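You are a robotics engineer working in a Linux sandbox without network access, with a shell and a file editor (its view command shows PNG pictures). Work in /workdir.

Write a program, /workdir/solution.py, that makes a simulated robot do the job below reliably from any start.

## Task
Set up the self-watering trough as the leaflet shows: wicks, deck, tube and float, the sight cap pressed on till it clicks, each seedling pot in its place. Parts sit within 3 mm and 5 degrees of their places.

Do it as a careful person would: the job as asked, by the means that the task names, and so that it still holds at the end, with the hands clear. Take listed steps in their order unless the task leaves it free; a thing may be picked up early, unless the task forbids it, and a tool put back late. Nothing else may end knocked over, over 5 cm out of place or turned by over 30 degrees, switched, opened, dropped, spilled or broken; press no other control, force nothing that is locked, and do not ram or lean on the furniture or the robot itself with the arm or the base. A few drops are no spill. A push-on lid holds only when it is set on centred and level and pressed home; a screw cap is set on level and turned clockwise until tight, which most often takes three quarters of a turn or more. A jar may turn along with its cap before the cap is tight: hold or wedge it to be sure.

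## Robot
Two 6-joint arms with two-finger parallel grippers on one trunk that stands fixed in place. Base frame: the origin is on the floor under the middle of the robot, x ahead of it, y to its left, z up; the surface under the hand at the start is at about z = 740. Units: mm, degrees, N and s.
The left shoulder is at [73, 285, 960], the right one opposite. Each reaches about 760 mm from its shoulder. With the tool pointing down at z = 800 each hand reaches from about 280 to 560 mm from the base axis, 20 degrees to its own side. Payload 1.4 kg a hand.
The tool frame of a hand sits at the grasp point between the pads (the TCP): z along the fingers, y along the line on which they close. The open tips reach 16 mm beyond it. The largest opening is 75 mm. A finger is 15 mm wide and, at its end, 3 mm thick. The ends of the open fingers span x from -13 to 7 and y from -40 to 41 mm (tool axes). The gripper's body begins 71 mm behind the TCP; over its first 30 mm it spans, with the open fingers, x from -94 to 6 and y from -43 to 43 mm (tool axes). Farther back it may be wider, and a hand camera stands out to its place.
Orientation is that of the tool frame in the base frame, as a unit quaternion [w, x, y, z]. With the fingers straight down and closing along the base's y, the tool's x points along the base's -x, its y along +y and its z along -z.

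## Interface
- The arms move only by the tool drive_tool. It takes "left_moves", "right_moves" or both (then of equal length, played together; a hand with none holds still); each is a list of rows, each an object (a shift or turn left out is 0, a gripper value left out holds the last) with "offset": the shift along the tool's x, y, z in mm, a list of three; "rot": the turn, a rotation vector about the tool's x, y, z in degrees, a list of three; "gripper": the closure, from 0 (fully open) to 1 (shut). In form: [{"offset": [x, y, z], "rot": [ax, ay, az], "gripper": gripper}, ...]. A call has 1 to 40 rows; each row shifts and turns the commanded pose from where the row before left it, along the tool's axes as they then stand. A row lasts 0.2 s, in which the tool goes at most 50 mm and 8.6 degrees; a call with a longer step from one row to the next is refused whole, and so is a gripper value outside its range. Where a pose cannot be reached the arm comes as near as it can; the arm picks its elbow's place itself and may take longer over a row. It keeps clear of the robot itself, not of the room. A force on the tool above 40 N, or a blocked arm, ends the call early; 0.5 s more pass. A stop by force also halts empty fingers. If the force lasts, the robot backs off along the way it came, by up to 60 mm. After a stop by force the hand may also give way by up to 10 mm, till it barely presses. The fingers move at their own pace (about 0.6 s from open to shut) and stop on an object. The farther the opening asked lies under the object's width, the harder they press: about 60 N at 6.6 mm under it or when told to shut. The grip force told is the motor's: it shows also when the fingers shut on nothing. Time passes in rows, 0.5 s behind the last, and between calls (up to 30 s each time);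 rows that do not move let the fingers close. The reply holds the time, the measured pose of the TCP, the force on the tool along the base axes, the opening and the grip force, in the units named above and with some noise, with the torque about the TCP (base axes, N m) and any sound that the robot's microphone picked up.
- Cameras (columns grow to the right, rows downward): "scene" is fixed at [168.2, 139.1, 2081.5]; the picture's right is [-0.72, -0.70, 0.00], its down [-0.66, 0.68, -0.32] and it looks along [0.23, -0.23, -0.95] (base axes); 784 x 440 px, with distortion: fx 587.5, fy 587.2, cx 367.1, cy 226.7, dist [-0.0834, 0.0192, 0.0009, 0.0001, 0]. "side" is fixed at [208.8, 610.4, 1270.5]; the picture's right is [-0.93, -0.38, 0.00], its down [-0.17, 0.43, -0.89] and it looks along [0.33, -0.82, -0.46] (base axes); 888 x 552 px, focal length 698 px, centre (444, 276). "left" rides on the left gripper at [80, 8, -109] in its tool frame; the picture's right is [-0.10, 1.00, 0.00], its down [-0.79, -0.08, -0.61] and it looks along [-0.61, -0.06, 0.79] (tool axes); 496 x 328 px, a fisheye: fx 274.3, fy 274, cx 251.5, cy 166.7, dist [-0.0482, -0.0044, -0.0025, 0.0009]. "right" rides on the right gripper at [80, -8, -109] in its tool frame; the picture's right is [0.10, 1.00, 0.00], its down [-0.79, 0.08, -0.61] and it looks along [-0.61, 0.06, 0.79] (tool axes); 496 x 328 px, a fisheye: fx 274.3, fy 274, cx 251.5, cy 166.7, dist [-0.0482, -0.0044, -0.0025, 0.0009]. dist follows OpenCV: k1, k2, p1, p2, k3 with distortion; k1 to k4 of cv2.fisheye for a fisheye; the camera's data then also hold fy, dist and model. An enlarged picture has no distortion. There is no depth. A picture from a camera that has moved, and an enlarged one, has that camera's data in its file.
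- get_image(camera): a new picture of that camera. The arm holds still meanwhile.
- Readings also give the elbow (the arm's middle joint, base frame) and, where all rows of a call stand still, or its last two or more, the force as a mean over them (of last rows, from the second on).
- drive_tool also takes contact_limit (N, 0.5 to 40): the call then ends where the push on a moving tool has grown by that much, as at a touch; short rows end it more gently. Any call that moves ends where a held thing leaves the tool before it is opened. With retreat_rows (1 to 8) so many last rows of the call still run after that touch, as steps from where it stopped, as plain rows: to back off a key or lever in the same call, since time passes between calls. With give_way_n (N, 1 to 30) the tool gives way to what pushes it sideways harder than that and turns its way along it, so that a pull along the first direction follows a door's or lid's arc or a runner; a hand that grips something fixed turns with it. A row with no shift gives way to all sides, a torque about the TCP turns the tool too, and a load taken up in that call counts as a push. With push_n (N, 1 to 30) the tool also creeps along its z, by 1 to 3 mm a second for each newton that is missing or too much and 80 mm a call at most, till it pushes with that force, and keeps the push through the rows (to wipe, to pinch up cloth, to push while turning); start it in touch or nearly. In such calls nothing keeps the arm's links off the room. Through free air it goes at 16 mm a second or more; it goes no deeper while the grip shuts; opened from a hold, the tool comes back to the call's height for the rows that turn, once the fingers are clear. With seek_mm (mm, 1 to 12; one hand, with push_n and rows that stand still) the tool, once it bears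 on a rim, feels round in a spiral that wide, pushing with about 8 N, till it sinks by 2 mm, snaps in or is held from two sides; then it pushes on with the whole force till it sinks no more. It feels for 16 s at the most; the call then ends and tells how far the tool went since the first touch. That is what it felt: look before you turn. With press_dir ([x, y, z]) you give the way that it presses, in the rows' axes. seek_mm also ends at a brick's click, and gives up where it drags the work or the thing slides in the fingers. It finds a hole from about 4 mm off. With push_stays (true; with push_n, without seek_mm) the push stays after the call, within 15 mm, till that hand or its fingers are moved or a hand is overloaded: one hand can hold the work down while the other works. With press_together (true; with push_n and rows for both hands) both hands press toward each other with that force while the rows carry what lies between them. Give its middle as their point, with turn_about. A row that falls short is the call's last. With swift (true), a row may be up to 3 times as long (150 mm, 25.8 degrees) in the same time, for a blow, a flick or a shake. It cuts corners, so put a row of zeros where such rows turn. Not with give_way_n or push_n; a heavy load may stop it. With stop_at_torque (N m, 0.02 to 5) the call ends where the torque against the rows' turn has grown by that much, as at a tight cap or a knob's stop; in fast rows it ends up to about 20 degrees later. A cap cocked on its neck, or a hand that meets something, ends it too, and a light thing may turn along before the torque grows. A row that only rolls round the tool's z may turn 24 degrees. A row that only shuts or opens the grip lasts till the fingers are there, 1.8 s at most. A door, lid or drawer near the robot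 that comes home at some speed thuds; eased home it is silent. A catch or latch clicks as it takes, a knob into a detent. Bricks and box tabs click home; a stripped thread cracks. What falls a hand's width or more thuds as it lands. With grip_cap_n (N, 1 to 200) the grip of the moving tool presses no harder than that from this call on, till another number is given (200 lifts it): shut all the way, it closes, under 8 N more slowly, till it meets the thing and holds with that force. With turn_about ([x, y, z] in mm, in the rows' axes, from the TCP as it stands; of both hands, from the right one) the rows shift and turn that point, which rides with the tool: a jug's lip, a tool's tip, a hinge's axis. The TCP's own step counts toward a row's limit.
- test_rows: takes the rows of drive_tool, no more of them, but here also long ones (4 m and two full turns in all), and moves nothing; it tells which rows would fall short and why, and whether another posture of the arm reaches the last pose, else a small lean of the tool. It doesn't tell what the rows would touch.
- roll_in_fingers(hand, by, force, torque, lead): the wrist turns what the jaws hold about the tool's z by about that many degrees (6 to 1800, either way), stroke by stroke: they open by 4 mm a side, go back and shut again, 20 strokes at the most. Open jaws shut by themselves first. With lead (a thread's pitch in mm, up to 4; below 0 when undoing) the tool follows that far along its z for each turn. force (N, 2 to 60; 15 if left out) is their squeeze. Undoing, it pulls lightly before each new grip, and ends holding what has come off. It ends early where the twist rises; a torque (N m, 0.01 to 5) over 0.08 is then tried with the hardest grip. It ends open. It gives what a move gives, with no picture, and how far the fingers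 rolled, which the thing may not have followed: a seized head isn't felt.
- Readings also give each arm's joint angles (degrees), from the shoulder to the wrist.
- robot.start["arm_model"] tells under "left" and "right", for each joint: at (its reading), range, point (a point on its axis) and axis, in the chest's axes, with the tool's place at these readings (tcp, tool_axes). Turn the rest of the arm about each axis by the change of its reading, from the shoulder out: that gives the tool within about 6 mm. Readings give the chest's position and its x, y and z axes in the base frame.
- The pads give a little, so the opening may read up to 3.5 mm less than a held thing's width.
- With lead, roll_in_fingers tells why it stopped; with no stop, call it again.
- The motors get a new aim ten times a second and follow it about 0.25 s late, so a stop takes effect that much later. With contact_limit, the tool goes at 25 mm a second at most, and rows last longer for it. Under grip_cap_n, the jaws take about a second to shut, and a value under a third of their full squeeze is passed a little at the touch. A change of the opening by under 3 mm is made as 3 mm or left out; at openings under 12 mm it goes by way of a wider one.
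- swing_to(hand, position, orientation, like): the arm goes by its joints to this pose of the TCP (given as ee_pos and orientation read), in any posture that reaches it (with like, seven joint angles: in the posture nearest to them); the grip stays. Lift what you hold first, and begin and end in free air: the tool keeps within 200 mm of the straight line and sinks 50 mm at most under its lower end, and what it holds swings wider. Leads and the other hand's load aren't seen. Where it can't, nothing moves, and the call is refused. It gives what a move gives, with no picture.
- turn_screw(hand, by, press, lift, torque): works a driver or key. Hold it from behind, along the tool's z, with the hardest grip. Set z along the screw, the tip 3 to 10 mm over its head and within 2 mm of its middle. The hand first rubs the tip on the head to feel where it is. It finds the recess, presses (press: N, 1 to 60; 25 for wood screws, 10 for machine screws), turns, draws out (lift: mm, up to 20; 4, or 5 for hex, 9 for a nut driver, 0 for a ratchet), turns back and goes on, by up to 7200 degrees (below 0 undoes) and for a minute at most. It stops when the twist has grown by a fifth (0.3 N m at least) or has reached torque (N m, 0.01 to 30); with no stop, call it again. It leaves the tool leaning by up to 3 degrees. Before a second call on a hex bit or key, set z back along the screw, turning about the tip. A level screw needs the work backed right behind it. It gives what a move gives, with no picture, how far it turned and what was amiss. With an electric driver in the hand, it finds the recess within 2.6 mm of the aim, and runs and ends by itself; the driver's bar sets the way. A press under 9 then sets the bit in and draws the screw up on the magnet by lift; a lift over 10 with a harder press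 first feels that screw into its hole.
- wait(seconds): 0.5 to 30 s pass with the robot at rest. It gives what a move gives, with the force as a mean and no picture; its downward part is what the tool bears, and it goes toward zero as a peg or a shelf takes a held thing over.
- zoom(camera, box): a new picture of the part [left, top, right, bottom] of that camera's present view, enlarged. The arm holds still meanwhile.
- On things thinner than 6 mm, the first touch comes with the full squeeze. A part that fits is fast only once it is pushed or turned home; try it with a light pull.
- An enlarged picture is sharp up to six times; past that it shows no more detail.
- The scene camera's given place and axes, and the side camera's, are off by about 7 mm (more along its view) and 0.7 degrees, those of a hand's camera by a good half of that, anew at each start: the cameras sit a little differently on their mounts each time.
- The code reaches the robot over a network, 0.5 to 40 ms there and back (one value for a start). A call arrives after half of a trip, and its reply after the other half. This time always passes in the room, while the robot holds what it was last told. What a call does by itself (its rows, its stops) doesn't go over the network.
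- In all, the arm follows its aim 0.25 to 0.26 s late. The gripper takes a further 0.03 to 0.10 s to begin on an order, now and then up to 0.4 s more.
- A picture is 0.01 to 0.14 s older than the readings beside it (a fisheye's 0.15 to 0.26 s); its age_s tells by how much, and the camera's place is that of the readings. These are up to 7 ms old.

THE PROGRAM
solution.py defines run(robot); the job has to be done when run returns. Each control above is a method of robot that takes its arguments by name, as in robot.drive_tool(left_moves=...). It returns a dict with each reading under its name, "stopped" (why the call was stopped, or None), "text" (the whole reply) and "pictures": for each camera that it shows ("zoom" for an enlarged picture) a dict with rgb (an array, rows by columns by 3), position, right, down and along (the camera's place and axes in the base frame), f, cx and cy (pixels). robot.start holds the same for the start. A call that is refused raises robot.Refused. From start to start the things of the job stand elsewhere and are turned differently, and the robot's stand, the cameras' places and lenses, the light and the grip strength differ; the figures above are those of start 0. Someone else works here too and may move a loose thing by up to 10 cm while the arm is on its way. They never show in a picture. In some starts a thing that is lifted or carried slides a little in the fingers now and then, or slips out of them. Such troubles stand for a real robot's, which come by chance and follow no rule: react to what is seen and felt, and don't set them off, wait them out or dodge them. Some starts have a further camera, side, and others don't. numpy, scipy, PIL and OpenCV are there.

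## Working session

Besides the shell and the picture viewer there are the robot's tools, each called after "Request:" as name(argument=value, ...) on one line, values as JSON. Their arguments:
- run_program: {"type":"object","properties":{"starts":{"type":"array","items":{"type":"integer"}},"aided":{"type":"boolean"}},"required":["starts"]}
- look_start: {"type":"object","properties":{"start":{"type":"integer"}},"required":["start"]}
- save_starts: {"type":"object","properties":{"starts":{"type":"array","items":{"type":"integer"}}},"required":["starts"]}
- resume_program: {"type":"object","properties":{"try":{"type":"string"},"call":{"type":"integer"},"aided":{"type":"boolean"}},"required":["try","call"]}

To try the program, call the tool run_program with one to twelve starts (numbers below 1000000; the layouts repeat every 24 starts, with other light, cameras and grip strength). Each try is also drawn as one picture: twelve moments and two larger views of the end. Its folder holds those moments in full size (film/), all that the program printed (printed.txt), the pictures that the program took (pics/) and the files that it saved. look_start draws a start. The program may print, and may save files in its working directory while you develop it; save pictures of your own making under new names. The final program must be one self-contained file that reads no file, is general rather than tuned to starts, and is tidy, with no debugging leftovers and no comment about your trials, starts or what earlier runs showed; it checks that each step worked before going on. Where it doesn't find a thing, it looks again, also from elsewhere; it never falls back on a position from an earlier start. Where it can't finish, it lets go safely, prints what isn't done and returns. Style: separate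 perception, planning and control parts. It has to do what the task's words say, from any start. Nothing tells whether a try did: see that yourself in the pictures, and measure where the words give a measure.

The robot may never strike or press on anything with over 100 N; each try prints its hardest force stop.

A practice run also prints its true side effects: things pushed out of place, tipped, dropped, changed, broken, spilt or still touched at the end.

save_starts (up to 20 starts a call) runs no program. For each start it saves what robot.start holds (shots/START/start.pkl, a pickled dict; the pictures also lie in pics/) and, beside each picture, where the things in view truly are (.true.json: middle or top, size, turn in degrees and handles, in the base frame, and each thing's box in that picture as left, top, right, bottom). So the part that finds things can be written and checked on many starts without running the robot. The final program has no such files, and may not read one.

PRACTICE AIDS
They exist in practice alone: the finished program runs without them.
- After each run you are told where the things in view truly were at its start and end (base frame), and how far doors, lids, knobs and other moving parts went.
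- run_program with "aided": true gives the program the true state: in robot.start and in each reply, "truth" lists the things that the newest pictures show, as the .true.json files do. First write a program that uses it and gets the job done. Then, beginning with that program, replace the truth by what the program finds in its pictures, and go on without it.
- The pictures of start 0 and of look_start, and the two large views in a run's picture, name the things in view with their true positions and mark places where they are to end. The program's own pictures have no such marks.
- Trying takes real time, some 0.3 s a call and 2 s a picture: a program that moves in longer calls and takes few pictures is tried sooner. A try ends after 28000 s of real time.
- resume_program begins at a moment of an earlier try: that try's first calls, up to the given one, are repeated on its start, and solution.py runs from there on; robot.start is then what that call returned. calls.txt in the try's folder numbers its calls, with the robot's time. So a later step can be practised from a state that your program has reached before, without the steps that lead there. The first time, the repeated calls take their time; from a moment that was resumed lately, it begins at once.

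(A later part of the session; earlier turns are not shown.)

```bash
cd /workdir && cat dev/cal2.py; ls runs/018_start3 | head -50; cat runs/022_start3/out.txt | head -80
```

```text
from calib import *
def truth_pose(t):
    c=np.array(t['centre'],float)
    if t['tilt']>45:
        R=about(2,t['yaw'])@about(1,t['tilt']); return frame(R,c-R[:,2]*t['size'][2]/2)
    return flat_pose(c[0],c[1],t['foot_top_z'][0],t['yaw'])
def looks(key,runs=('011_start0','011_start3')):
    out=[]
    for r in runs:
        D=pickle.load(open(f'/workdir/runs/{r}/data.pkl','rb'))
        for l in D['looks']:
            if key in l['t']['name'] and not('blue' in l['t']['name'] and r.endswith('3')):
                v=View(l['view']); W=truth_pose(l['t']); T=inv(l['cam'])@W
                A=adjoint(inv(W)@l['tool']); C=A@variances(6,1.5)@A.T
                if key not in('deck','watering','block'): C[5,:]=C[:,5]=0
                scr=[(hand_shape(l['gap']),inv(l['cam'])@l['tool'],2)]
                out.append(dict(view=v,T=T,C=C+1e-7*np.eye(6),screens=scr,name=l['t']['name'],W=W,l=l))
    return out
if __name__=='__main__':
    key=sys.argv[1]
    fn,fixed={'wick':(wick_shape,['r']),'tube':(tube_shape,['r']),'cap':(cap_shape,['r']),'float':(float_shape,['top']),'deck':(deck_shape,['hx','t']),'seedling':(lambda p:pot_shape('x',p),['r'])}[key]
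    POT_CUES['x']=ANY
    par=dict((pot_shape if key=='seedling' else fn).__defaults__[0]); data=looks(key)
    for a in sys.argv[2:]: k,v=a.split('='); par[k]=float(v)
    calibrate(fn,par,data,iters=8,fixed=fixed,reach=5)
    calibrate(fn,par,data,iters=6,fixed=fixed,reach=3,first_search=False)
    for d in data: print(np.round(d['fit'].found,2),d['fit'].count,(d['l']['cam']@d['T'])[:3,3]-d['W'][:3,3])
    grid([draw(d['view'],[(fn(par),d['T'],(0,255,255))],screens=d['screens'],gain=1.4) for d in data[:8]],4)
calls.txt
ck104
ck111
ck123
ck136
ck147
ck166
ck176
ck189
ck199
ck207
ck21
ck217
ck223
ck238
ck251
ck267
ck278
ck293
ck30
ck303
ck43
ck54
ck66
ck77
ck90
drive.pkl
film
film.png
meas.pkl
out.txt
pics
printed.txt
solution.py
zooms.txt
    settle 4 left [-0.9   0.39 -0.35] 0.3 F [-0.9  0.3  0.7]
  m1 c228 deck/seated True n32 found 1.00 score 0.83 sur 1 d [ 0.84 -1.4   0.35] lean 0.1 at [ 538. -203.  790.]
  m2 c228 tube/seated True n47 found 1.00 score 0.77 sur 0 d [ 0.17 -0.05 -0.26] lean 0.1 at [ 538. -302.  748.]
  m3 c228 sight cap/held True n95 found 0.89 score 0.73 sur 0 d [-0.02  0.06  0.04] lean 0.1 at [ 540. -301.  822.]
   rel rel [ 1.58  0.37 14.3 ] off 1.64 lean 9.9 tube lean [-0.12  0.09] cap lean [ 9.08 -3.52]
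    settle 1 left [ 0.1   0.2  -0.38] 0.4 F [-1.5 -0.3  0.3]
   bear c230 -> False load [-1.41  0.51 -2.5 ] miss [1.5  1.04 0.06] turn [-0.19  0.13  0.43] F [ 0.9 -0.6  3.4]
  m4 c231 deck/seated True n42 found 0.93 score 0.76 sur 4 d [-1.29  1.91 -1.49] lean 0.3 at [ 538. -203.  790.]
  m- c231 tube/seated None
  m5 c231 sight cap/held True n86 found 0.92 score 0.76 sur 0 d [ 0.   -0.01  0.01] lean 0.1 at [ 540. -303.  817.]
   rel rel [ 1.74 -1.3   9.32] off 2.19 lean 8.3 tube lean [-0.12  0.07] cap lean [ 7.38 -3.52]
   bear c232 -> False load [-1.41  0.51 -4.  ] miss [ 1.03  0.38 -0.  ] turn [ 0.02 -0.35  0.17] F [-2.3 -0.8  6.7]
  m6 c233 deck/seated True n44 found 1.00 score 0.81 sur 2 d [-1.67  0.99 -1.35] lean 0.3 at [ 537. -203.  790.]
  m- c233 tube/seated None
  m7 c233 sight cap/held True n87 found 0.97 score 0.78 sur 0 d [ 0.13 -0.06  0.03] lean 0.2 at [ 540. -303.  817.]
   rel rel [ 1.84 -1.17  9.38] off 2.20 lean 5.7 tube lean [-0.12  0.07] cap lean [ 5.08 -2.34]
   bear c234 -> False load [-1.41  0.51 -4.  ] miss [ 1.5  -0.14  0.7 ] turn [ 0.06 -0.2   0.06] F [0.8 0.  6. ]
  m8 c235 deck/seated True n38 found 1.00 score 0.81 sur 1 d [-0.11  0.25 -0.56] lean 0.0 at [ 538. -203.  790.]
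  m- c235 tube/seated None
  m9 c235 sight cap/held True n94 found 0.97 score 0.78 sur 0 d [ 0.12 -0.04  0.02] lean 0.2 at [ 540. -302.  817.]
   rel rel [ 1.34 -0.69  9.64] off 1.53 lean 3.9 tube lean [-0.13  0.07] cap lean [ 3.5  -1.33]
   bear c236 -> False load [-1.41  0.51 -4.  ] miss [ 1.68 -0.74  0.94] turn [-0.06 -0.05  0.05] F [ 1.1 -0.1  5.8]
  m10 c237 deck/seated True n37 found 1.00 score 0.82 sur 1 d [-0.21  0.73 -0.36] lean 0.1 at [ 538. -203.  790.]
  m- c237 tube/seated None
  m11 c237 sight cap/held True n86 found 0.97 score 0.79 sur 0 d [ 0.07 -0.01  0.03] lean 0.1 at [ 540. -303.  817.]
   rel rel [ 1.45 -1.66  9.72] off 2.22 lean 2.2 tube lean [-0.13  0.07] cap lean [ 1.88 -0.91]
   bear c238 -> False load [-1.41  0.51 -4.  ] miss [ 0.87 -0.84  1.17] turn [-0.1  -0.07  0.24] F [-0.1  0.   6.1]
  m12 c239 deck/seated True n34 found 1.00 score 0.83 sur 1 d [-0.24  0.6  -0.39] lean 0.1 at [ 538. -203.  790.]
  m- c239 tube/seated None
  m13 c239 sight cap/held True n90 found 0.90 score 0.74 sur 0 d [-0.01 -0.01  0.01] lean 0.0 at [ 539. -303.  817.]
   rel rel [ 0.64 -1.68 10.01] off 1.81 lean 0.3 tube lean [-0.13  0.07] cap lean [-0.18 -0.27]
   bear c240 -> False load [-0. -0. -4.] miss [ 1.35 -1.44  1.46] turn [ 0.12 -0.22  0.12] F [-0.4 -0.6  3.4]
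  m14 c241 deck/seated True n25 found 1.00 score 0.83 sur 1 d [ 1.07 -0.35  0.71] lean 0.1 at [ 538. -203.  790.]
  m- c241 tube/seated None
  m15 c241 sight cap/held True n94 found 0.87 score 0.71 sur 0 d [0.05 0.02 0.02] lean 0.1 at [ 539. -303.  818.]
   rel rel [ 0.35 -1.53 10.13] off 1.59 lean 0.2 tube lean [-0.14  0.07] cap lean [-0.04 -0.07]
   bear c242 -> False load [-0. -0. -4.] miss [ 0.97 -0.51  0.47] turn [0.11 0.03 0.21] F [ 1.4 -0.1  3.7]
  m16 c243 deck/seated True n37 found 1.00 score 0.83 sur 1 d [-0.02  0.65 -0.01] lean 0.2 at [ 538. -203.  790.]
  m- c243 tube/seated None
  m17 c243 sight cap/held True n96 found 0.84 score 0.69 sur 0 d [ 0.04 -0.    0.01] lean 0.1 at [ 539. -303.  818.]
   rel rel [ 0.55 -1.51 10.08] off 1.63 lean 0.3 tube lean [-0.14  0.07] cap lean [ 0.1  -0.12]
   bear c244 -> False load [-0. -0. -4.] miss [ 0.84 -1.85  0.93] turn [ 0.24 -0.1   0.36] F [-1.1  0.2  3.6]
  m18 c245 deck/seated True n34 found 1.00 score 0.81 sur 3 d [-0.21 -1.04  0.43] lean 0.2 at [ 537. -203.  790.]
  m- c245 tube/seated None
  m19 c245 sight cap/held True n95 found 0.83 score 0.68 sur 0 d [-0.05  0.02  0.02] lean 0.1 at [ 539. -302.  818.]
   rel rel [ 0.99 -1.12 10.05] off 1.52 lean 0.1 tube lean [-0.12  0.08] cap lean [-0.1  -0.04]
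   bear c247 -> False load [-0. -0. -4.] miss [ 0.56 -0.81  0.43] turn [0.07 0.1  0.2 ] F [ 0.4 -0.2  3.6]
  m20 c248 deck/seated True n35 found 1.00 score 0.83 sur 0 d [-0.04 -0.07 -0.13] lean 0.1 at [ 537. -203.  790.]
  m- c248 tube/seated None
  m21 c248 sight cap/held True n98 found 0.84 score 0.69 sur 0 d [-0.06  0.01  0.03] lean 0.1 at [ 539. -302.  817.]
   rel rel [ 0.19 -1.01  9.99] off 1.05 lean 0.5 tube lean [-0.12  0.08] cap lean [ 0.06 -0.34]
   bear c249 -> False load [0. 0. 0.] miss [ 2.17 -1.02  2.64] turn [-0.26 -0.52  0.11] F [-1.3  0.6  0.3]
  m22 c250 deck/seated True n28 found 1.00 score 0.82 sur 1 d [0.96 0.1  0.78] lean 0.2 at [ 537. -203.  790.]
  m- c250 tube/seated None
  m23 c250 sight cap/held True n98 found 0.95 score 0.76 sur 0 d [-0.17  0.04 -0.  ] lean 0.1 at [ 539. -303.  819.]
   rel rel [ 0.92 -1.51 11.1 ] off 1.79 lean 0.3 tube lean [-0.12  0.08] cap lean [-0.32 -0.1 ]
release [c250 115s] F [-1.3  0.6  0.3]
    settle 0 left [ 0.19  0.55 -1.72] 0.1 F [ 1.4  0.3 -0.2]
  m24 c254 deck/seated True n72 found 0.83 score 0.70 sur 0 d [ 0.6  -1.14 -0.18] lean 0.1 at [ 537. -203.  790.]
  m- c254 tube/seated None
  m25 c254 sight cap/seated False n60 found 0.32 score 0.19 sur 90 d [1.61 0.37 2.37] lean 12.2 at [ 538. -301.  807.]
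!! the sight cap doesn't sit right
   inspect c254 -> None sight cap rel [0. 0. 0.] off 0.00 lean 0.0
END 254 123 s, cpu 2
```

```bash
cd /workdir/dev && cat > t15.py <<'EOF'
from vm import *
for run in ('018_start0','018_start3','018_start5','018_start6'):
    for m in meas(run):
        if m['kind']=='sight cap' and m['fit'] is not None:
            W=m['cam']@m['fit']; mid=apply(W,(0,0,25))
            if abs(W[2,2])<0.5 and mid[2]<765:
                v=getview(run,m['call'])
                # free fit without depth prior
                f=fit_shape(v,CAP.shape,m['fit'],variances(5,3),scr(m))
                if f is None: continue
                W=m['cam']@f.pose; mid=apply(W,(0,0,25))
                print(run,m['call'],'n',f.count,'found %.2f'%f.found,'mid',mid,'tilt %.1f'%(np.arccos(W[2,2])/DEG),'cam z %.0f'%m['cam'][2,3],'dist %.0f'%np.linalg.norm(mid-m['cam'][:3,3]),'scale %.4f'%((m['cam'][2,3]-754.6)/(m['cam'][2,3]-mid[2])))
EOF
OMP_NUM_THREADS=1 python3 t15.py; python3 - <<'EOF'
import json,glob
for s in (0,3,5,6):
    for f in glob.glob(f'/workdir/shots/{s}/pics/*scene*.true.json')+glob.glob(f'/workdir/shots/{s}/*scene*.true.json'):
        d=json.load(open(f))
        for t in (d if isinstance(d,list) else d.get('things',d)):
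            if 'cap' in t['name'] or 'tube' in t['name']: print(s,t)
EOF
```

```text
018_start0 19 n 84 found 0.95 mid [ 430.11 -320.78  756.17] tilt 92.1 cam z 886 dist 164 scale 1.0120
018_start0 121 n 149 found 0.81 mid [ 430.87 -321.72  755.92] tilt 91.9 cam z 921 dist 199 scale 1.0080
018_start0 164 n 151 found 0.83 mid [ 430.83 -322.22  755.76] tilt 92.1 cam z 916 dist 175 scale 1.0072
018_start0 166 n 149 found 0.91 mid [ 430.94 -321.99  755.64] tilt 92.3 cam z 898 dist 157 scale 1.0073
018_start0 170 n 147 found 0.88 mid [ 430.84 -322.02  755.67] tilt 92.2 cam z 871 dist 133 scale 1.0093
018_start0 181 n 118 found 0.88 mid [ 319.59 -349.66  755.03] tilt 92.5 cam z 933 dist 179 scale 1.0024
018_start0 183 n 115 found 0.95 mid [ 320.87 -348.73  755.94] tilt 92.9 cam z 920 dist 165 scale 1.0082
018_start0 186 n 115 found 0.97 mid [ 320.68 -348.74  755.92] tilt 92.8 cam z 891 dist 136 scale 1.0098
018_start3 21 n 138 found 0.93 mid [ 418.88 -152.38  756.4 ] tilt 92.2 cam z 997 dist 253 scale 1.0075
018_start3 23 n 149 found 0.74 mid [ 419.16 -153.61  755.64] tilt 92.1 cam z 896 dist 213 scale 1.0074
018_start3 46 n 112 found 0.81 mid [ 415.94 -155.81  756.72] tilt 92.6 cam z 890 dist 229 scale 1.0159
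018_start3 68 n 149 found 0.82 mid [ 417.16 -156.21  755.93] tilt 92.4 cam z 912 dist 271 scale 1.0085
018_start3 168 n 143 found 0.81 mid [ 421.13 -161.04  755.27] tilt 92.0 cam z 962 dist 280 scale 1.0032
018_start3 191 n 149 found 0.73 mid [ 420.53 -161.03  755.64] tilt 92.3 cam z 900 dist 182 scale 1.0072
018_start3 193 n 147 found 0.79 mid [ 420.7  -161.38  755.46] tilt 92.6 cam z 881 dist 161 scale 1.0069
018_start3 197 n 145 found 0.81 mid [ 420.79 -161.36  755.41] tilt 92.4 cam z 854 dist 142 scale 1.0082
018_start3 209 n 116 found 0.89 mid [ 402.3  -124.03  755.19] tilt 92.5 cam z 943 dist 188 scale 1.0031
018_start3 211 n 117 found 0.93 mid [ 403.38 -124.87  756.16] tilt 92.4 cam z 933 dist 177 scale 1.0089
018_start3 214 n 117 found 0.95 mid [ 403.41 -124.82  756.26] tilt 92.4 cam z 900 dist 144 scale 1.0115
018_start5 169 n 118 found 0.88 mid [381.38 -33.62 755.74] tilt 92.2 cam z 937 dist 183 scale 1.0063
018_start5 171 n 117 found 0.91 mid [380.76 -31.76 756.46] tilt 92.3 cam z 923 dist 168 scale 1.0111
018_start5 174 n 153 found 0.87 mid [380.72 -31.83 756.57] tilt 93.2 cam z 895 dist 140 scale 1.0143
018_start6 60 n 89 found 0.76 mid [538.06 127.46 755.45] tilt 91.8 cam z 839 dist 221 scale 1.0101
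018_start6 123 n 147 found 0.80 mid [537.7  125.02 754.65] tilt 91.5 cam z 897 dist 247 scale 1.0004
018_start6 186 n 149 found 0.81 mid [536.73 125.27 755.19] tilt 92.0 cam z 900 dist 182 scale 1.0041
018_start6 188 n 147 found 0.83 mid [536.75 125.72 755.18] tilt 92.3 cam z 878 dist 159 scale 1.0048
018_start6 193 n 145 found 0.86 mid [536.8  125.67 755.12] tilt 92.3 cam z 854 dist 143 scale 1.0053
018_start6 206 n 116 found 0.88 mid [443.3  149.86 755.75] tilt 91.6 cam z 943 dist 188 scale 1.0061
018_start6 208 n 115 found 0.93 mid [441.16 150.71 755.87] tilt 92.2 cam z 930 dist 175 scale 1.0073
018_start6 213 n 117 found 0.93 mid [441.13 150.7  756.02] tilt 92.1 cam z 901 dist 145 scale 1.0098
0 {'name': 'level tube', 'centre': [456.0, -248.0, 775.0], 'size': [24.0, 24.0, 70.0], 'yaw': -76.0, 'tilt': 0, 'foot_top_z': [740.0, 810.0], 'box': [391, 209, 402, 229]}
0 {'name': 'sight cap', 'centre': [434.0, -324.0, 755.0], 'size': [30.0, 30.0, 50.0], 'yaw': -20.0, 'tilt': 92, 'foot_top_z': [738.0, 771.0], 'box': [416, 196, 435, 219]}
3 {'name': 'level tube', 'centre': [266.0, -261.0, 775.0], 'size': [24.0, 24.0, 70.0], 'yaw': 39.0, 'tilt': 0, 'foot_top_z': [740.0, 810.0], 'box': [422, 144, 435, 162]}
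3 {'name': 'sight cap', 'centre': [419.0, -150.0, 755.0], 'size': [30.0, 30.0, 50.0], 'yaw': 22.0, 'tilt': 92, 'foot_top_z': [738.0, 771.0], 'box': [389, 202, 407, 221]}
5 {'name': 'level tube', 'centre': [470.0, -411.0, 775.0], 'size': [24.0, 24.0, 70.0], 'yaw': 95.0, 'tilt': 0, 'foot_top_z': [740.0, 810.0], 'box': [278, 329, 295, 343]}
5 {'name': 'sight cap', 'centre': [380.0, -36.0, 755.0], 'size': [30.0, 30.0, 50.0], 'yaw': 133.0, 'tilt': 92, 'foot_top_z': [738.0, 771.0], 'box': [402, 208, 419, 231]}
6 {'name': 'level tube', 'centre': [466.0, 45.0, 775.0], 'size': [24.0, 24.0, 70.0], 'yaw': 31.0, 'tilt': 0, 'foot_top_z': [740.0, 810.0], 'box': [419, 349, 437, 369]}
6 {'name': 'sight cap', 'centre': [538.0, 127.0, 755.0], 'size': [30.0, 30.0, 50.0], 'yaw': -5.0, 'tilt': 92, 'foot_top_z': [738.0, 771.0], 'box': [395, 288, 423, 318]}
```

```bash
cd /workdir/dev && python3 - <<'EOF'
from ed import *
between('src/b_parts.py','def cap_shape(line):','def pot_shape','''def cap_shape(line):
    """The collar and the two rings on the glass, which look `line` mm wide."""
    s = Shape().bound((0, 0, 25), 30).turned([(15.1, 0), (15.1, 11.0)], ANY, drum(12, -8, 12, 20))
    s.circle(12.3, 0, (1, 0), LIGHT, n=32, facing=(0, -1))
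    for z, side in itertools.product((25.4, 41.4), (1, -1)):
        s.circle(13.35, z + side * line / 2, (0, side), LIGHT, n=32, facing=(1, 0))
    if line > 2:
        s.cones.append((13.25, 14, 13.25, 48, ANY, 10))
    return s


''')
EOF
cat > r.py <<'EOF'
def resumed(job):
    for h in job.hands: h.load=np.zeros(3)
    H=job.handler; hand=next(h for h in job.hands if h.held); seat=job.hop.target.seat; cap=hand.held
    def look():
        view=hand.camera.look_at(np.vstack([apply(cap.pose,CAP.corners()),apply(seat.guide.pose,ring_points(30,45))]),5)
        for t in (job.bench.deck,seat.guide,cap): job.eyes.measure(hand,view,t)
        P('   rel',_rel(seat,cap),'tube lean',seat.guide.pose[:2,2]/DEG,'cap lean',cap.pose[:2,2]/DEG)
        P('   TRUTH',[(t['name'],t['centre'],t['tilt']) for t in _S['truth'] if t['name'] in('sight cap','level tube') or 'trough' in t['name']])
    u=unit(-hand.pose[:3,0]*(1,1,0)+hand.pose[:3,2]*(1,1,0)); P('u',u)
    def at(off,h,th): return H.holding_at(hand,frame(rot(np.cross(UP,u)*th*DEG),seat.pose[:3,3]+off*u+h*UP))
    foot=lambda: cap.local[:3,3]
    Z=np.zeros(3)
    cap.doubt(cap.shake())
    hand.settle(at(3,16,15),0.6,4,foot()); look()
    hand.settle(at(3,15,15),0.6,4,foot())
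    hand.go(at(3,11,15),step=3); look()
    hand.bear([(at(0,10.7,15),Z),(at(-2,10.5,15),-0.7*u)],foot()); look()
    hand.bear([(at(-2,9,10),-0.7*u-1*UP)],foot()); look()
    hand.bear([(at(-2,7,5),-0.7*u-2*UP)],foot()); look()
    hand.bear([(at(-1,min(seat.height(cap),7)-1,0),-0.3*u-3*UP)],foot()); look()
    if seat.height(cap)>8.7: return
    for f in (8,12,16,22,28):
        h=seat.height(cap); T=at(0,h,0)
        c=hand.bear([(T,-4*UP),(T,-f*UP),(T,-f*UP),(T,-4*UP)],foot()); look()
        if c: break
    hand.bear([(at(0,seat.height(cap),0),0*UP)],foot()); look()
    cap.seat(seat); H.release(hand,job.hop.target); H.inspect(hand,cap)
EOF
cd .. && python3 dev/build.py dev/log.py runs/018_start3/ck223 dev/r.py
```

```text
(no output)
```

Request:
resume_program(try="018_start3", call=223, aided=true)

```text
start 3: the program ran to its end; ended at 386 s after 33 calls; force stops 0; side effects: none; picture: runs/023_start3/film.png
truly, at the start (base frame, mm): watering trough middle [536.0, -190.0, 771.0], turned -88.0 degrees; clay wick middle [386.0, -249.0, 758.0], turned -36.0 degrees; clay wick middle [439.0, -251.0, 758.0], turned -81.0 degrees; clay wick middle [422.0, -218.0, 758.0], turned -65.0 degrees; pot deck middle [559.0, 136.0, 754.0], turned 141.0 degrees; level tube middle [266.0, -261.0, 775.0], turned 39.0 degrees; level float middle [334.0, -137.0, 789.0], turned -82.0 degrees; pink seedling pot middle [502.0, -426.0, 787.0], turned -95.0 degrees; yellow seedling pot middle [419.0, -472.0, 787.0], turned 170.0 degrees; blue seedling pot middle [388.0, -312.0, 787.0], turned -120.0 degrees; sight cap middle [419.0, -150.0, 755.0], turned 22.0 degrees; parts block middle [329.0, -94.0, 748.0], turned -82.0 degrees; filter screen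 middle [438.0, -565.0, 757.0], turned -90.0 degrees; valve wheel middle [348.0, -615.0, 753.0], turned -90.0 degrees; filter bowl middle [533.0, -580.0, 767.0], turned -90.0 degrees
truly, at the end (base frame, mm): watering trough middle [536.0, -190.0, 771.0], turned -88.0 degrees; clay wick middle [532.0, -91.0, 766.0], turned -84.0 degrees; clay wick middle [534.0, -149.0, 766.0], turned -83.0 degrees; clay wick middle [537.0, -230.0, 766.0], turned -64.0 degrees; pot deck middle [536.0, -190.0, 804.0], turned -88.0 degrees; level tube middle [540.0, -288.0, 783.0], turned 43.0 degrees; level float middle [539.0, -288.0, 792.0], turned -122.0 degrees; pink seedling pot middle [502.0, -426.0, 787.0], turned -95.0 degrees; yellow seedling pot middle [419.0, -472.0, 787.0], turned 170.0 degrees; blue seedling pot middle [388.0, -312.0, 787.0], turned -120.0 degrees; sight cap middle [540.0, -288.0, 835.0], turned 178.0 degrees; trough leaflet middle [802.0, -178.0, 873.0], turned -92.0 degrees; parts block middle [328.0, -94.0, 748.0], turned -82.0 degrees; filter bowl middle [533.0, -580.0, 767.0], turned -90.0 degrees; filter screen middle [438.0, -565.0, 757.0], turned -90.0 degrees; plant carton back bottom flap middle [332.0, 620.0, 751.0], turned to 0.0 degrees (shut 90.0, open 0.0)
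truly, parts that move: plant carton back bottom flap turns from 90 (shut) to 0 (open) degrees: 0 at the start, 0 to 0 on the way, 0 at the end
the sight cap doesn't sit right
```

```bash
cd /workdir && grep -v "^  m" runs/023_start3/out.txt; grep "  m" runs/023_start3/out.txt | tail -8; cd dev; python3 t14.py 023_start3 $(grep "sight cap/held" ../runs/023_start3/out.txt | awk '{print substr($2,2)}' | head -9)
```

```text
u [ 0.94 -0.34  0.  ]
    settle 4 left [-0.54  0.85 -0.4 ] 0.2 F [0.4 0.3 0.6]
   rel rel [ 3.27 -1.83 15.5 ] off 3.79 lean 15.0 tube lean [-0.14  0.08] cap lean [13.67 -5.19]
   TRUTH [('watering trough', [536.0, -190.0, 771.0], 0), ('level tube', [540.0, -288.0, 783.0], 0), ('sight cap', [549.0, -292.0, 848.0], 15), ('trough leaflet', [802.0, -178.0, 873.0], 0)]
    settle 1 left [ 0.26  0.31 -0.35] 0.3 F [-2.7 -0.6  0.5]
   rel rel [ 2.24 -2.53  9.87] off 3.40 lean 15.5 tube lean [-0.17  0.03] cap lean [14.21 -5.13]
   TRUTH [('watering trough', [536.0, -190.0, 771.0], 0), ('level tube', [540.0, -288.0, 783.0], 0), ('sight cap', [548.0, -293.0, 842.0], 15), ('trough leaflet', [802.0, -178.0, 873.0], 0)]
   bear c232 -> False load [-0.66  0.24 -0.  ] miss [ 0.56  0.09 -0.44] turn [-0.37  0.05  0.13] F [1.7 0.6 1. ]
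   rel rel [-0.65  1.15  9.58] off 1.30 lean 15.2 tube lean [-0.16  0.04] cap lean [13.86 -5.24]
   TRUTH [('watering trough', [536.0, -190.0, 771.0], 0), ('level tube', [538.0, -287.0, 784.0], 3), ('sight cap', [544.0, -289.0, 842.0], 15), ('trough leaflet', [802.0, -178.0, 873.0], 0)]
   bear c234 -> False load [-0.66  0.24 -1.  ] miss [-1.43  0.86 -2.49] turn [-0.25  0.6   0.22] F [1.4 0.1 0.7]
   rel rel [-2.8   0.15  5.92] off 2.78 lean 10.9 tube lean [-0.16  0.04] cap lean [ 9.85 -4.14]
   TRUTH [('watering trough', [536.0, -190.0, 771.0], 0), ('level tube', [538.0, -288.0, 783.0], 2), ('sight cap', [540.0, -290.0, 839.0], 10), ('trough leaflet', [802.0, -178.0, 873.0], 0)]
   bear c236 -> False load [-0.66  0.24 -2.  ] miss [-0.71  1.04 -2.45] turn [-0.46  0.52  0.12] F [2.3 0.2 0.8]
   rel rel [-2.2   0.71  4.25] off 2.29 lean 5.7 tube lean [-0.16  0.04] cap lean [ 5.   -2.39]
   TRUTH [('watering trough', [536.0, -190.0, 771.0], 0), ('level tube', [538.0, -288.0, 783.0], 1), ('sight cap', [539.0, -288.0, 837.0], 5), ('trough leaflet', [802.0, -178.0, 873.0], 0)]
   bear c238 -> False load [-0.28  0.1  -3.  ] miss [-0.67  0.82 -0.78] turn [0.1  0.   0.01] F [ 0.2 -1.   4.3]
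   rel rel [-1.01  0.34  2.82] off 1.05 lean 0.1 tube lean [-0.16  0.04] cap lean [-0.16 -0.07]
   TRUTH [('watering trough', [536.0, -190.0, 771.0], 0), ('level tube', [538.0, -288.0, 783.0], 0), ('sight cap', [538.0, -288.0, 836.0], 0), ('trough leaflet', [802.0, -178.0, 873.0], 0)]
   bear c240 -> False load [-0. -0. -4.] miss [-0.39 -0.71  0.33] turn [ 0.1  -0.03 -0.03] F [-0.3  0.1  3.2]
   rel rel [-0.34  0.42  2.88] off 0.53 lean 0.2 tube lean [-0.16  0.05] cap lean [0.07 0.03]
   TRUTH [('watering trough', [536.0, -190.0, 771.0], 0), ('level tube', [539.0, -288.0, 783.0], 0), ('sight cap', [539.0, -288.0, 836.0], 0), ('trough leaflet', [802.0, -178.0, 873.0], 0)]
   TEXT 242 ['heard: snap']
   bear c242 -> False load [-0. -0. -4.] miss [-0.35  0.42 -0.66] turn [-0.02  0.3   0.06] F [-1.2 -0.2  3.3]
   rel rel [-0.77  0.26  1.85] off 0.80 lean 0.6 tube lean [-0.16  0.05] cap lean [ 0.32 -0.25]
   TRUTH [('watering trough', [536.0, -190.0, 771.0], 0), ('level tube', [539.0, -288.0, 783.0], 0), ('sight cap', [539.0, -288.0, 835.0], 0), ('trough leaflet', [802.0, -178.0, 873.0], 0)]
   bear c244 -> False load [-0. -0. -4.] miss [-0.47  0.52  0.32] turn [-0.18  0.06 -0.06] F [-1.3 -0.2  4.1]
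   rel rel [-0.68  0.27  1.82] off 0.73 lean 0.3 tube lean [-0.17  0.05] cap lean [ 0.09 -0.17]
   TRUTH [('watering trough', [536.0, -190.0, 771.0], 0), ('level tube', [539.0, -288.0, 783.0], 0), ('sight cap', [539.0, -288.0, 835.0], 0), ('trough leaflet', [802.0, -178.0, 873.0], 0)]
   bear c246 -> False load [-0. -0. -4.] miss [-0.33 -0.19  0.47] turn [-0.07  0.12 -0.01] F [-0.4  0.4  3. ]
   rel rel [-0.6   0.38  1.88] off 0.70 lean 0.4 tube lean [-0.16  0.05] cap lean [ 0.14 -0.14]
   TRUTH [('watering trough', [536.0, -190.0, 771.0], 0), ('level tube', [539.0, -288.0, 783.0], 0), ('sight cap', [539.0, -288.0, 835.0], 0), ('trough leaflet', [802.0, -178.0, 873.0], 0)]
   bear c249 -> False load [-0. -0. -4.] miss [-0.13 -0.1   0.25] turn [-0.02  0.21  0.04] F [-1.2  1.   4.1]
   rel rel [-0.08  0.17  1.81] off 0.18 lean 0.4 tube lean [-0.17  0.05] cap lean [ 0.19 -0.18]
   TRUTH [('watering trough', [536.0, -190.0, 771.0], 0), ('level tube', [539.0, -288.0, 783.0], 0), ('sight cap', [539.0, -288.0, 835.0], 0), ('trough leaflet', [802.0, -178.0, 873.0], 0)]
   bear c251 -> False load [0. 0. 0.] miss [ 0.78 -0.3   1.5 ] turn [-0.15 -0.42  0.22] F [-2.5 -0.1  1.2]
   rel rel [-0.25 -0.01  1.96] off 0.24 lean 0.3 tube lean [-0.17  0.05] cap lean [-0.28 -0.24]
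   TRUTH [('watering trough', [536.0, -190.0, 771.0], 0), ('level tube', [540.0, -288.0, 783.0], 0), ('sight cap', [539.0, -288.0, 835.0], 0), ('trough leaflet', [802.0, -178.0, 873.0], 0)]
release [c252 158s] F [-2.5 -0.1  1.2]
    settle 0 left [ 0.11 -0.11  0.52] 0.3 F [-6.3  0.6 -0.8]
!! the sight cap doesn't sit right
   inspect c256 -> None sight cap rel [-1.68  0.13 -0.73] off 1.68 lean 6.0
END 256 170 s, cpu 3
  m- c250 tube/seated None
  m24 c250 sight cap/held True n94 found 0.95 score 0.76 sur 0 d [ 0.02 -0.04  0.02] lean 0.1 at [ 538. -301.  809.]
  m25 c252 deck/seated True n20 found 0.95 score 0.78 sur 1 d [ 0.83 -0.43  0.68] lean 0.2 at [ 537. -203.  790.]
  m- c252 tube/seated None
  m26 c252 sight cap/held True n94 found 0.96 score 0.74 sur 0 d [-0.03 -0.02  0.01] lean 0.1 at [ 538. -302.  810.]
  m27 c256 deck/seated True n76 found 0.96 score 0.80 sur 1 d [-0.57 -0.92 -0.09] lean 0.2 at [ 537. -203.  790.]
  m- c256 tube/seated None
  m28 c256 sight cap/seated True n53 found 0.70 score 0.43 sur 29 d [-1.75  0.14 -0.62] lean 6.0 at [ 536. -301.  807.]
```

View /workdir/v/a.png

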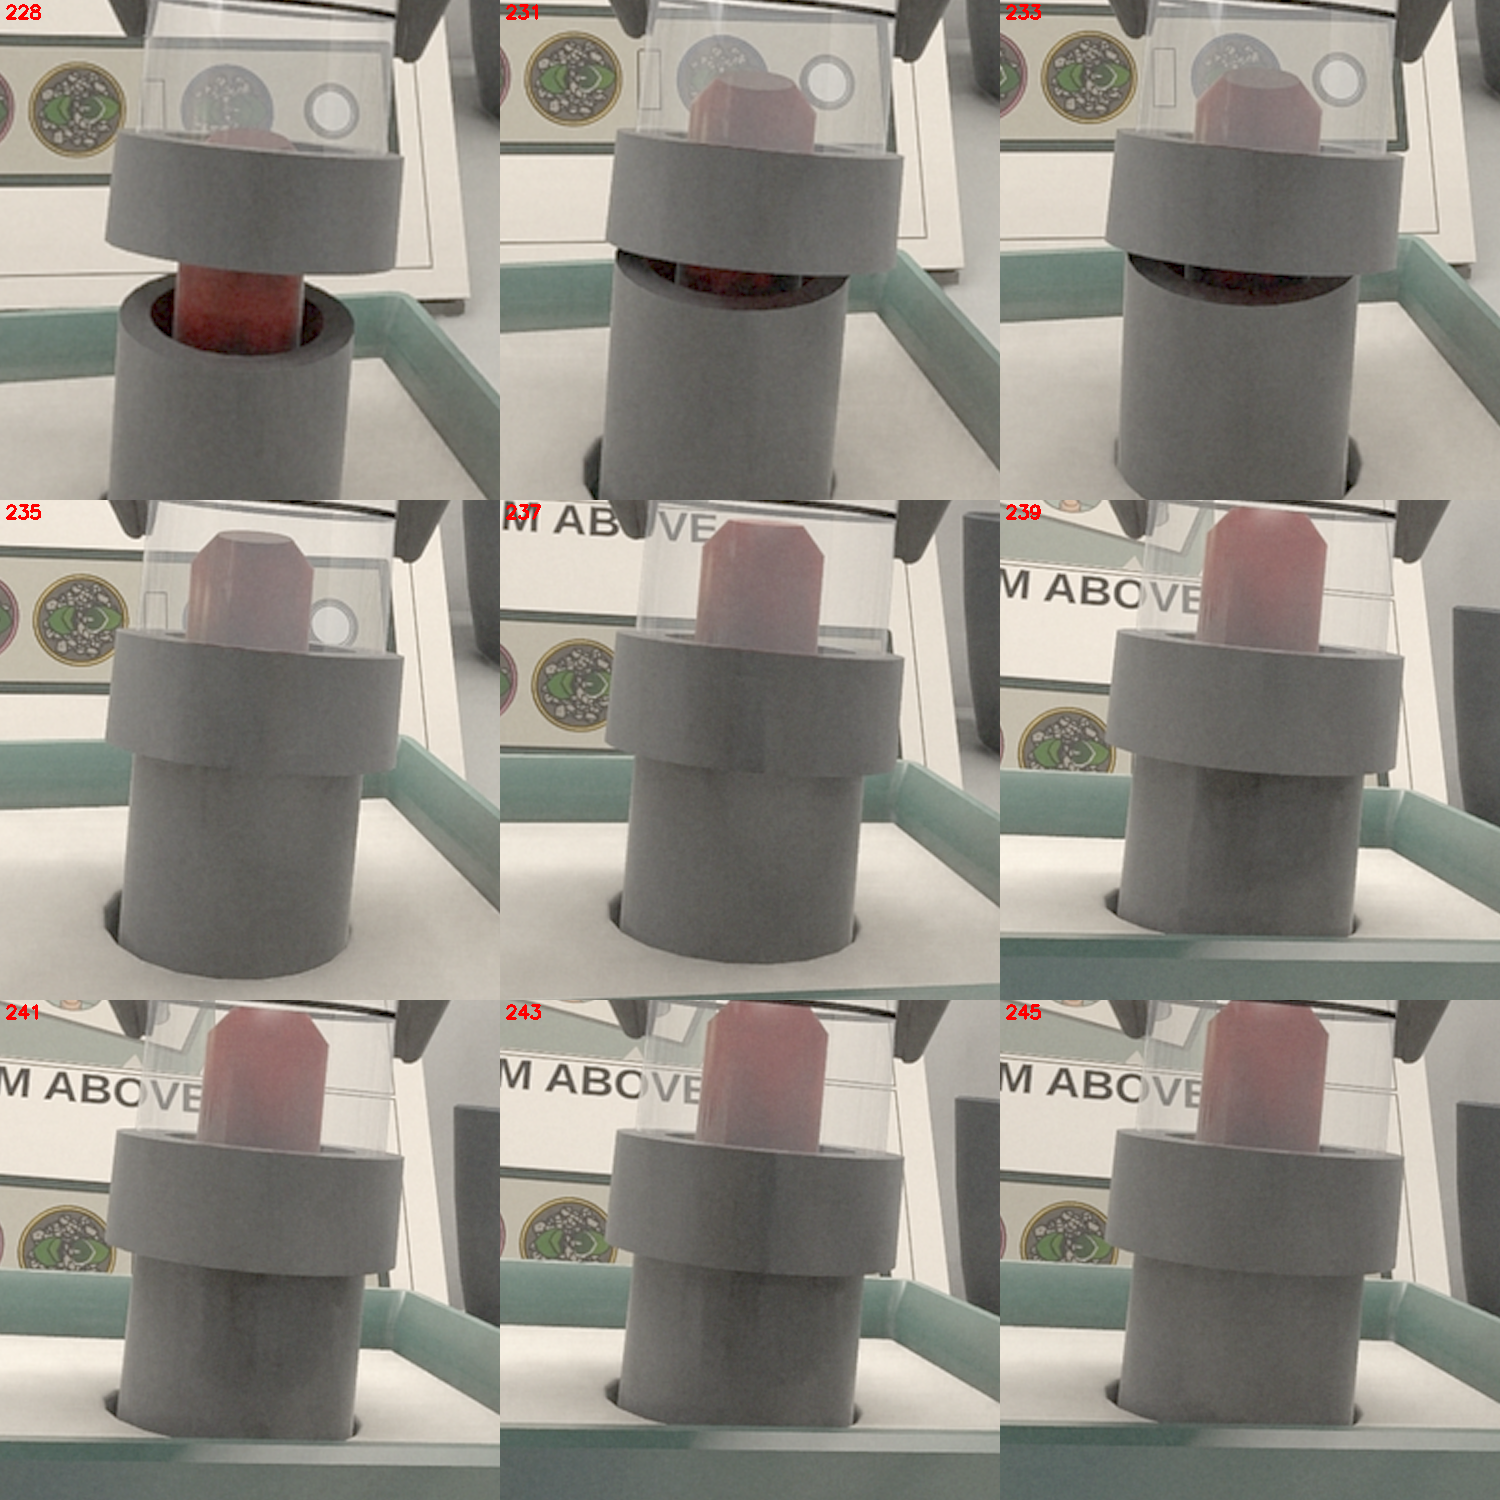

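```bash
cd /workdir/dev && python3 vm.py 023_start3 256r 256
```

```text
(no output)
```

View /workdir/v/a.png

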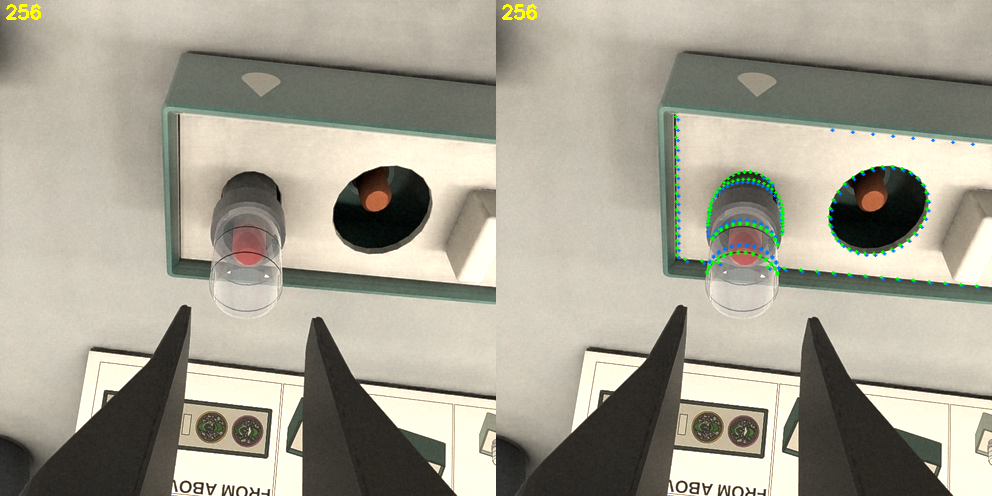

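```bash
cd /workdir/dev && python3 - <<'EOF'
from ed import *
between('src/i_handle.py','    def press(self, hand, seat):',None,'''    def leaning(self, hand, seat, way, out, height, lean):
        """The tool's pose that holds the part's foot `out` mm to one side of its seat, and leans the part that way."""
        return self.holding_at(hand, frame(rot(np.cross(UP, way) * lean * DEG), seat.pose[:3, 3] + out * way + height * UP))

    def hook(self, hand, seat):
        """Works the cap's tight mouth onto the tube: its low side catches the rim, and it is righted while drawn against it."""
        cap, ahead = hand.held, heading(hand.pose[:3, 2] - hand.pose[:3, 0])
        ways = [direction(ahead + turn) for turn in (0, 180, 90, -90)]
        poses = np.array([self.leaning(hand, seat, way, 3, CAP_DEPTH, 15) for way in ways])
        way = ways[np.argmin(hold_costs(self.planner.room(), hand.arm, poses, hand.gap, 5) + (0, 1, 3, 3))]
        at = functools.partial(self.leaning, hand, seat, way)
        for out, over in ((3, 1), (4.5, 0), (2, 0.5), (6, -1)):
            for _ in range(2):
                hand.settle(at(out, CAP_DEPTH + 6, 15), 0.8, 3, cap.local[:3, 3])
                self.look_in(hand, seat)
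            hand.go(at(out, CAP_DEPTH + over, 15), step=3, touching=True)
            hand.bear([(at(0, CAP_DEPTH + over, 15), 0 * UP), (at(1 - out, CAP_DEPTH + over - 0.5, 15), -0.7 * way)], cap.local[:3, 3])
            hand.bear([(at(-2, CAP_DEPTH - 1, 10), -0.7 * way - UP), (at(-2, CAP_DEPTH - 3, 5), -0.7 * way - 2 * UP),
                       (at(-1, 2, 0), -0.3 * way - 3 * UP)], cap.local[:3, 3])
            self.look_in(hand, seat)
            if seat.height(cap) < CAP_DEPTH - 3 and seat.offset(cap) < 4:
                return
            hand.go(shifted(hand.pose, (CAP_DEPTH + 7 - seat.height(cap)) * UP))
        raise Trouble("the sight cap doesn't go onto the tube")

    def press(self, hand, seat):
        """Presses the cap down, harder each time, till it clicks."""
        self.hook(hand, seat)
        for force in (14, 20, 26, 32):
            pose = self.hold_over(hand, seat, seat.height(hand.held))
            clicked = hand.bear([(pose, -f * UP) for f in (3, force, force, 0)], hand.held.local[:3, 3])
            self.look_in(hand, seat)
            if clicked:
                return
        raise Trouble("the sight cap doesn't click")
''')
sub('src/h_hand.py','np.linalg.norm(next_force - force) / 1.5, 2)) + 1','np.linalg.norm(next_force - force) / 2.1, 2)) + 1')
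sub('src/h_hand.py','''        return "click" in self.reply["text"].lower()''','''        sounds = self.reply["text"].lower().partition("heard:")[2].partition("\\n")[0]
        return "snap" in sounds or "click" in sounds''')
sub('src/j_job.py','Seat(b.tube, 0, 60, [28], 38, 4, ((0, 0),))','Seat(b.tube, 0, 70 - CAP_DEPTH, [26], 36, 4, ((0, 0),))')
sub('src/b_parts.py',"PLATE = 4.0                              # the deck's thickness\n","PLATE = 4.0                              # the deck's thickness\nCAP_DEPTH = 8.0                          # how far the cap goes onto the tube\n")
EOF
cd .. && python3 dev/build.py dev/log.py
```

```text
(no output)
```

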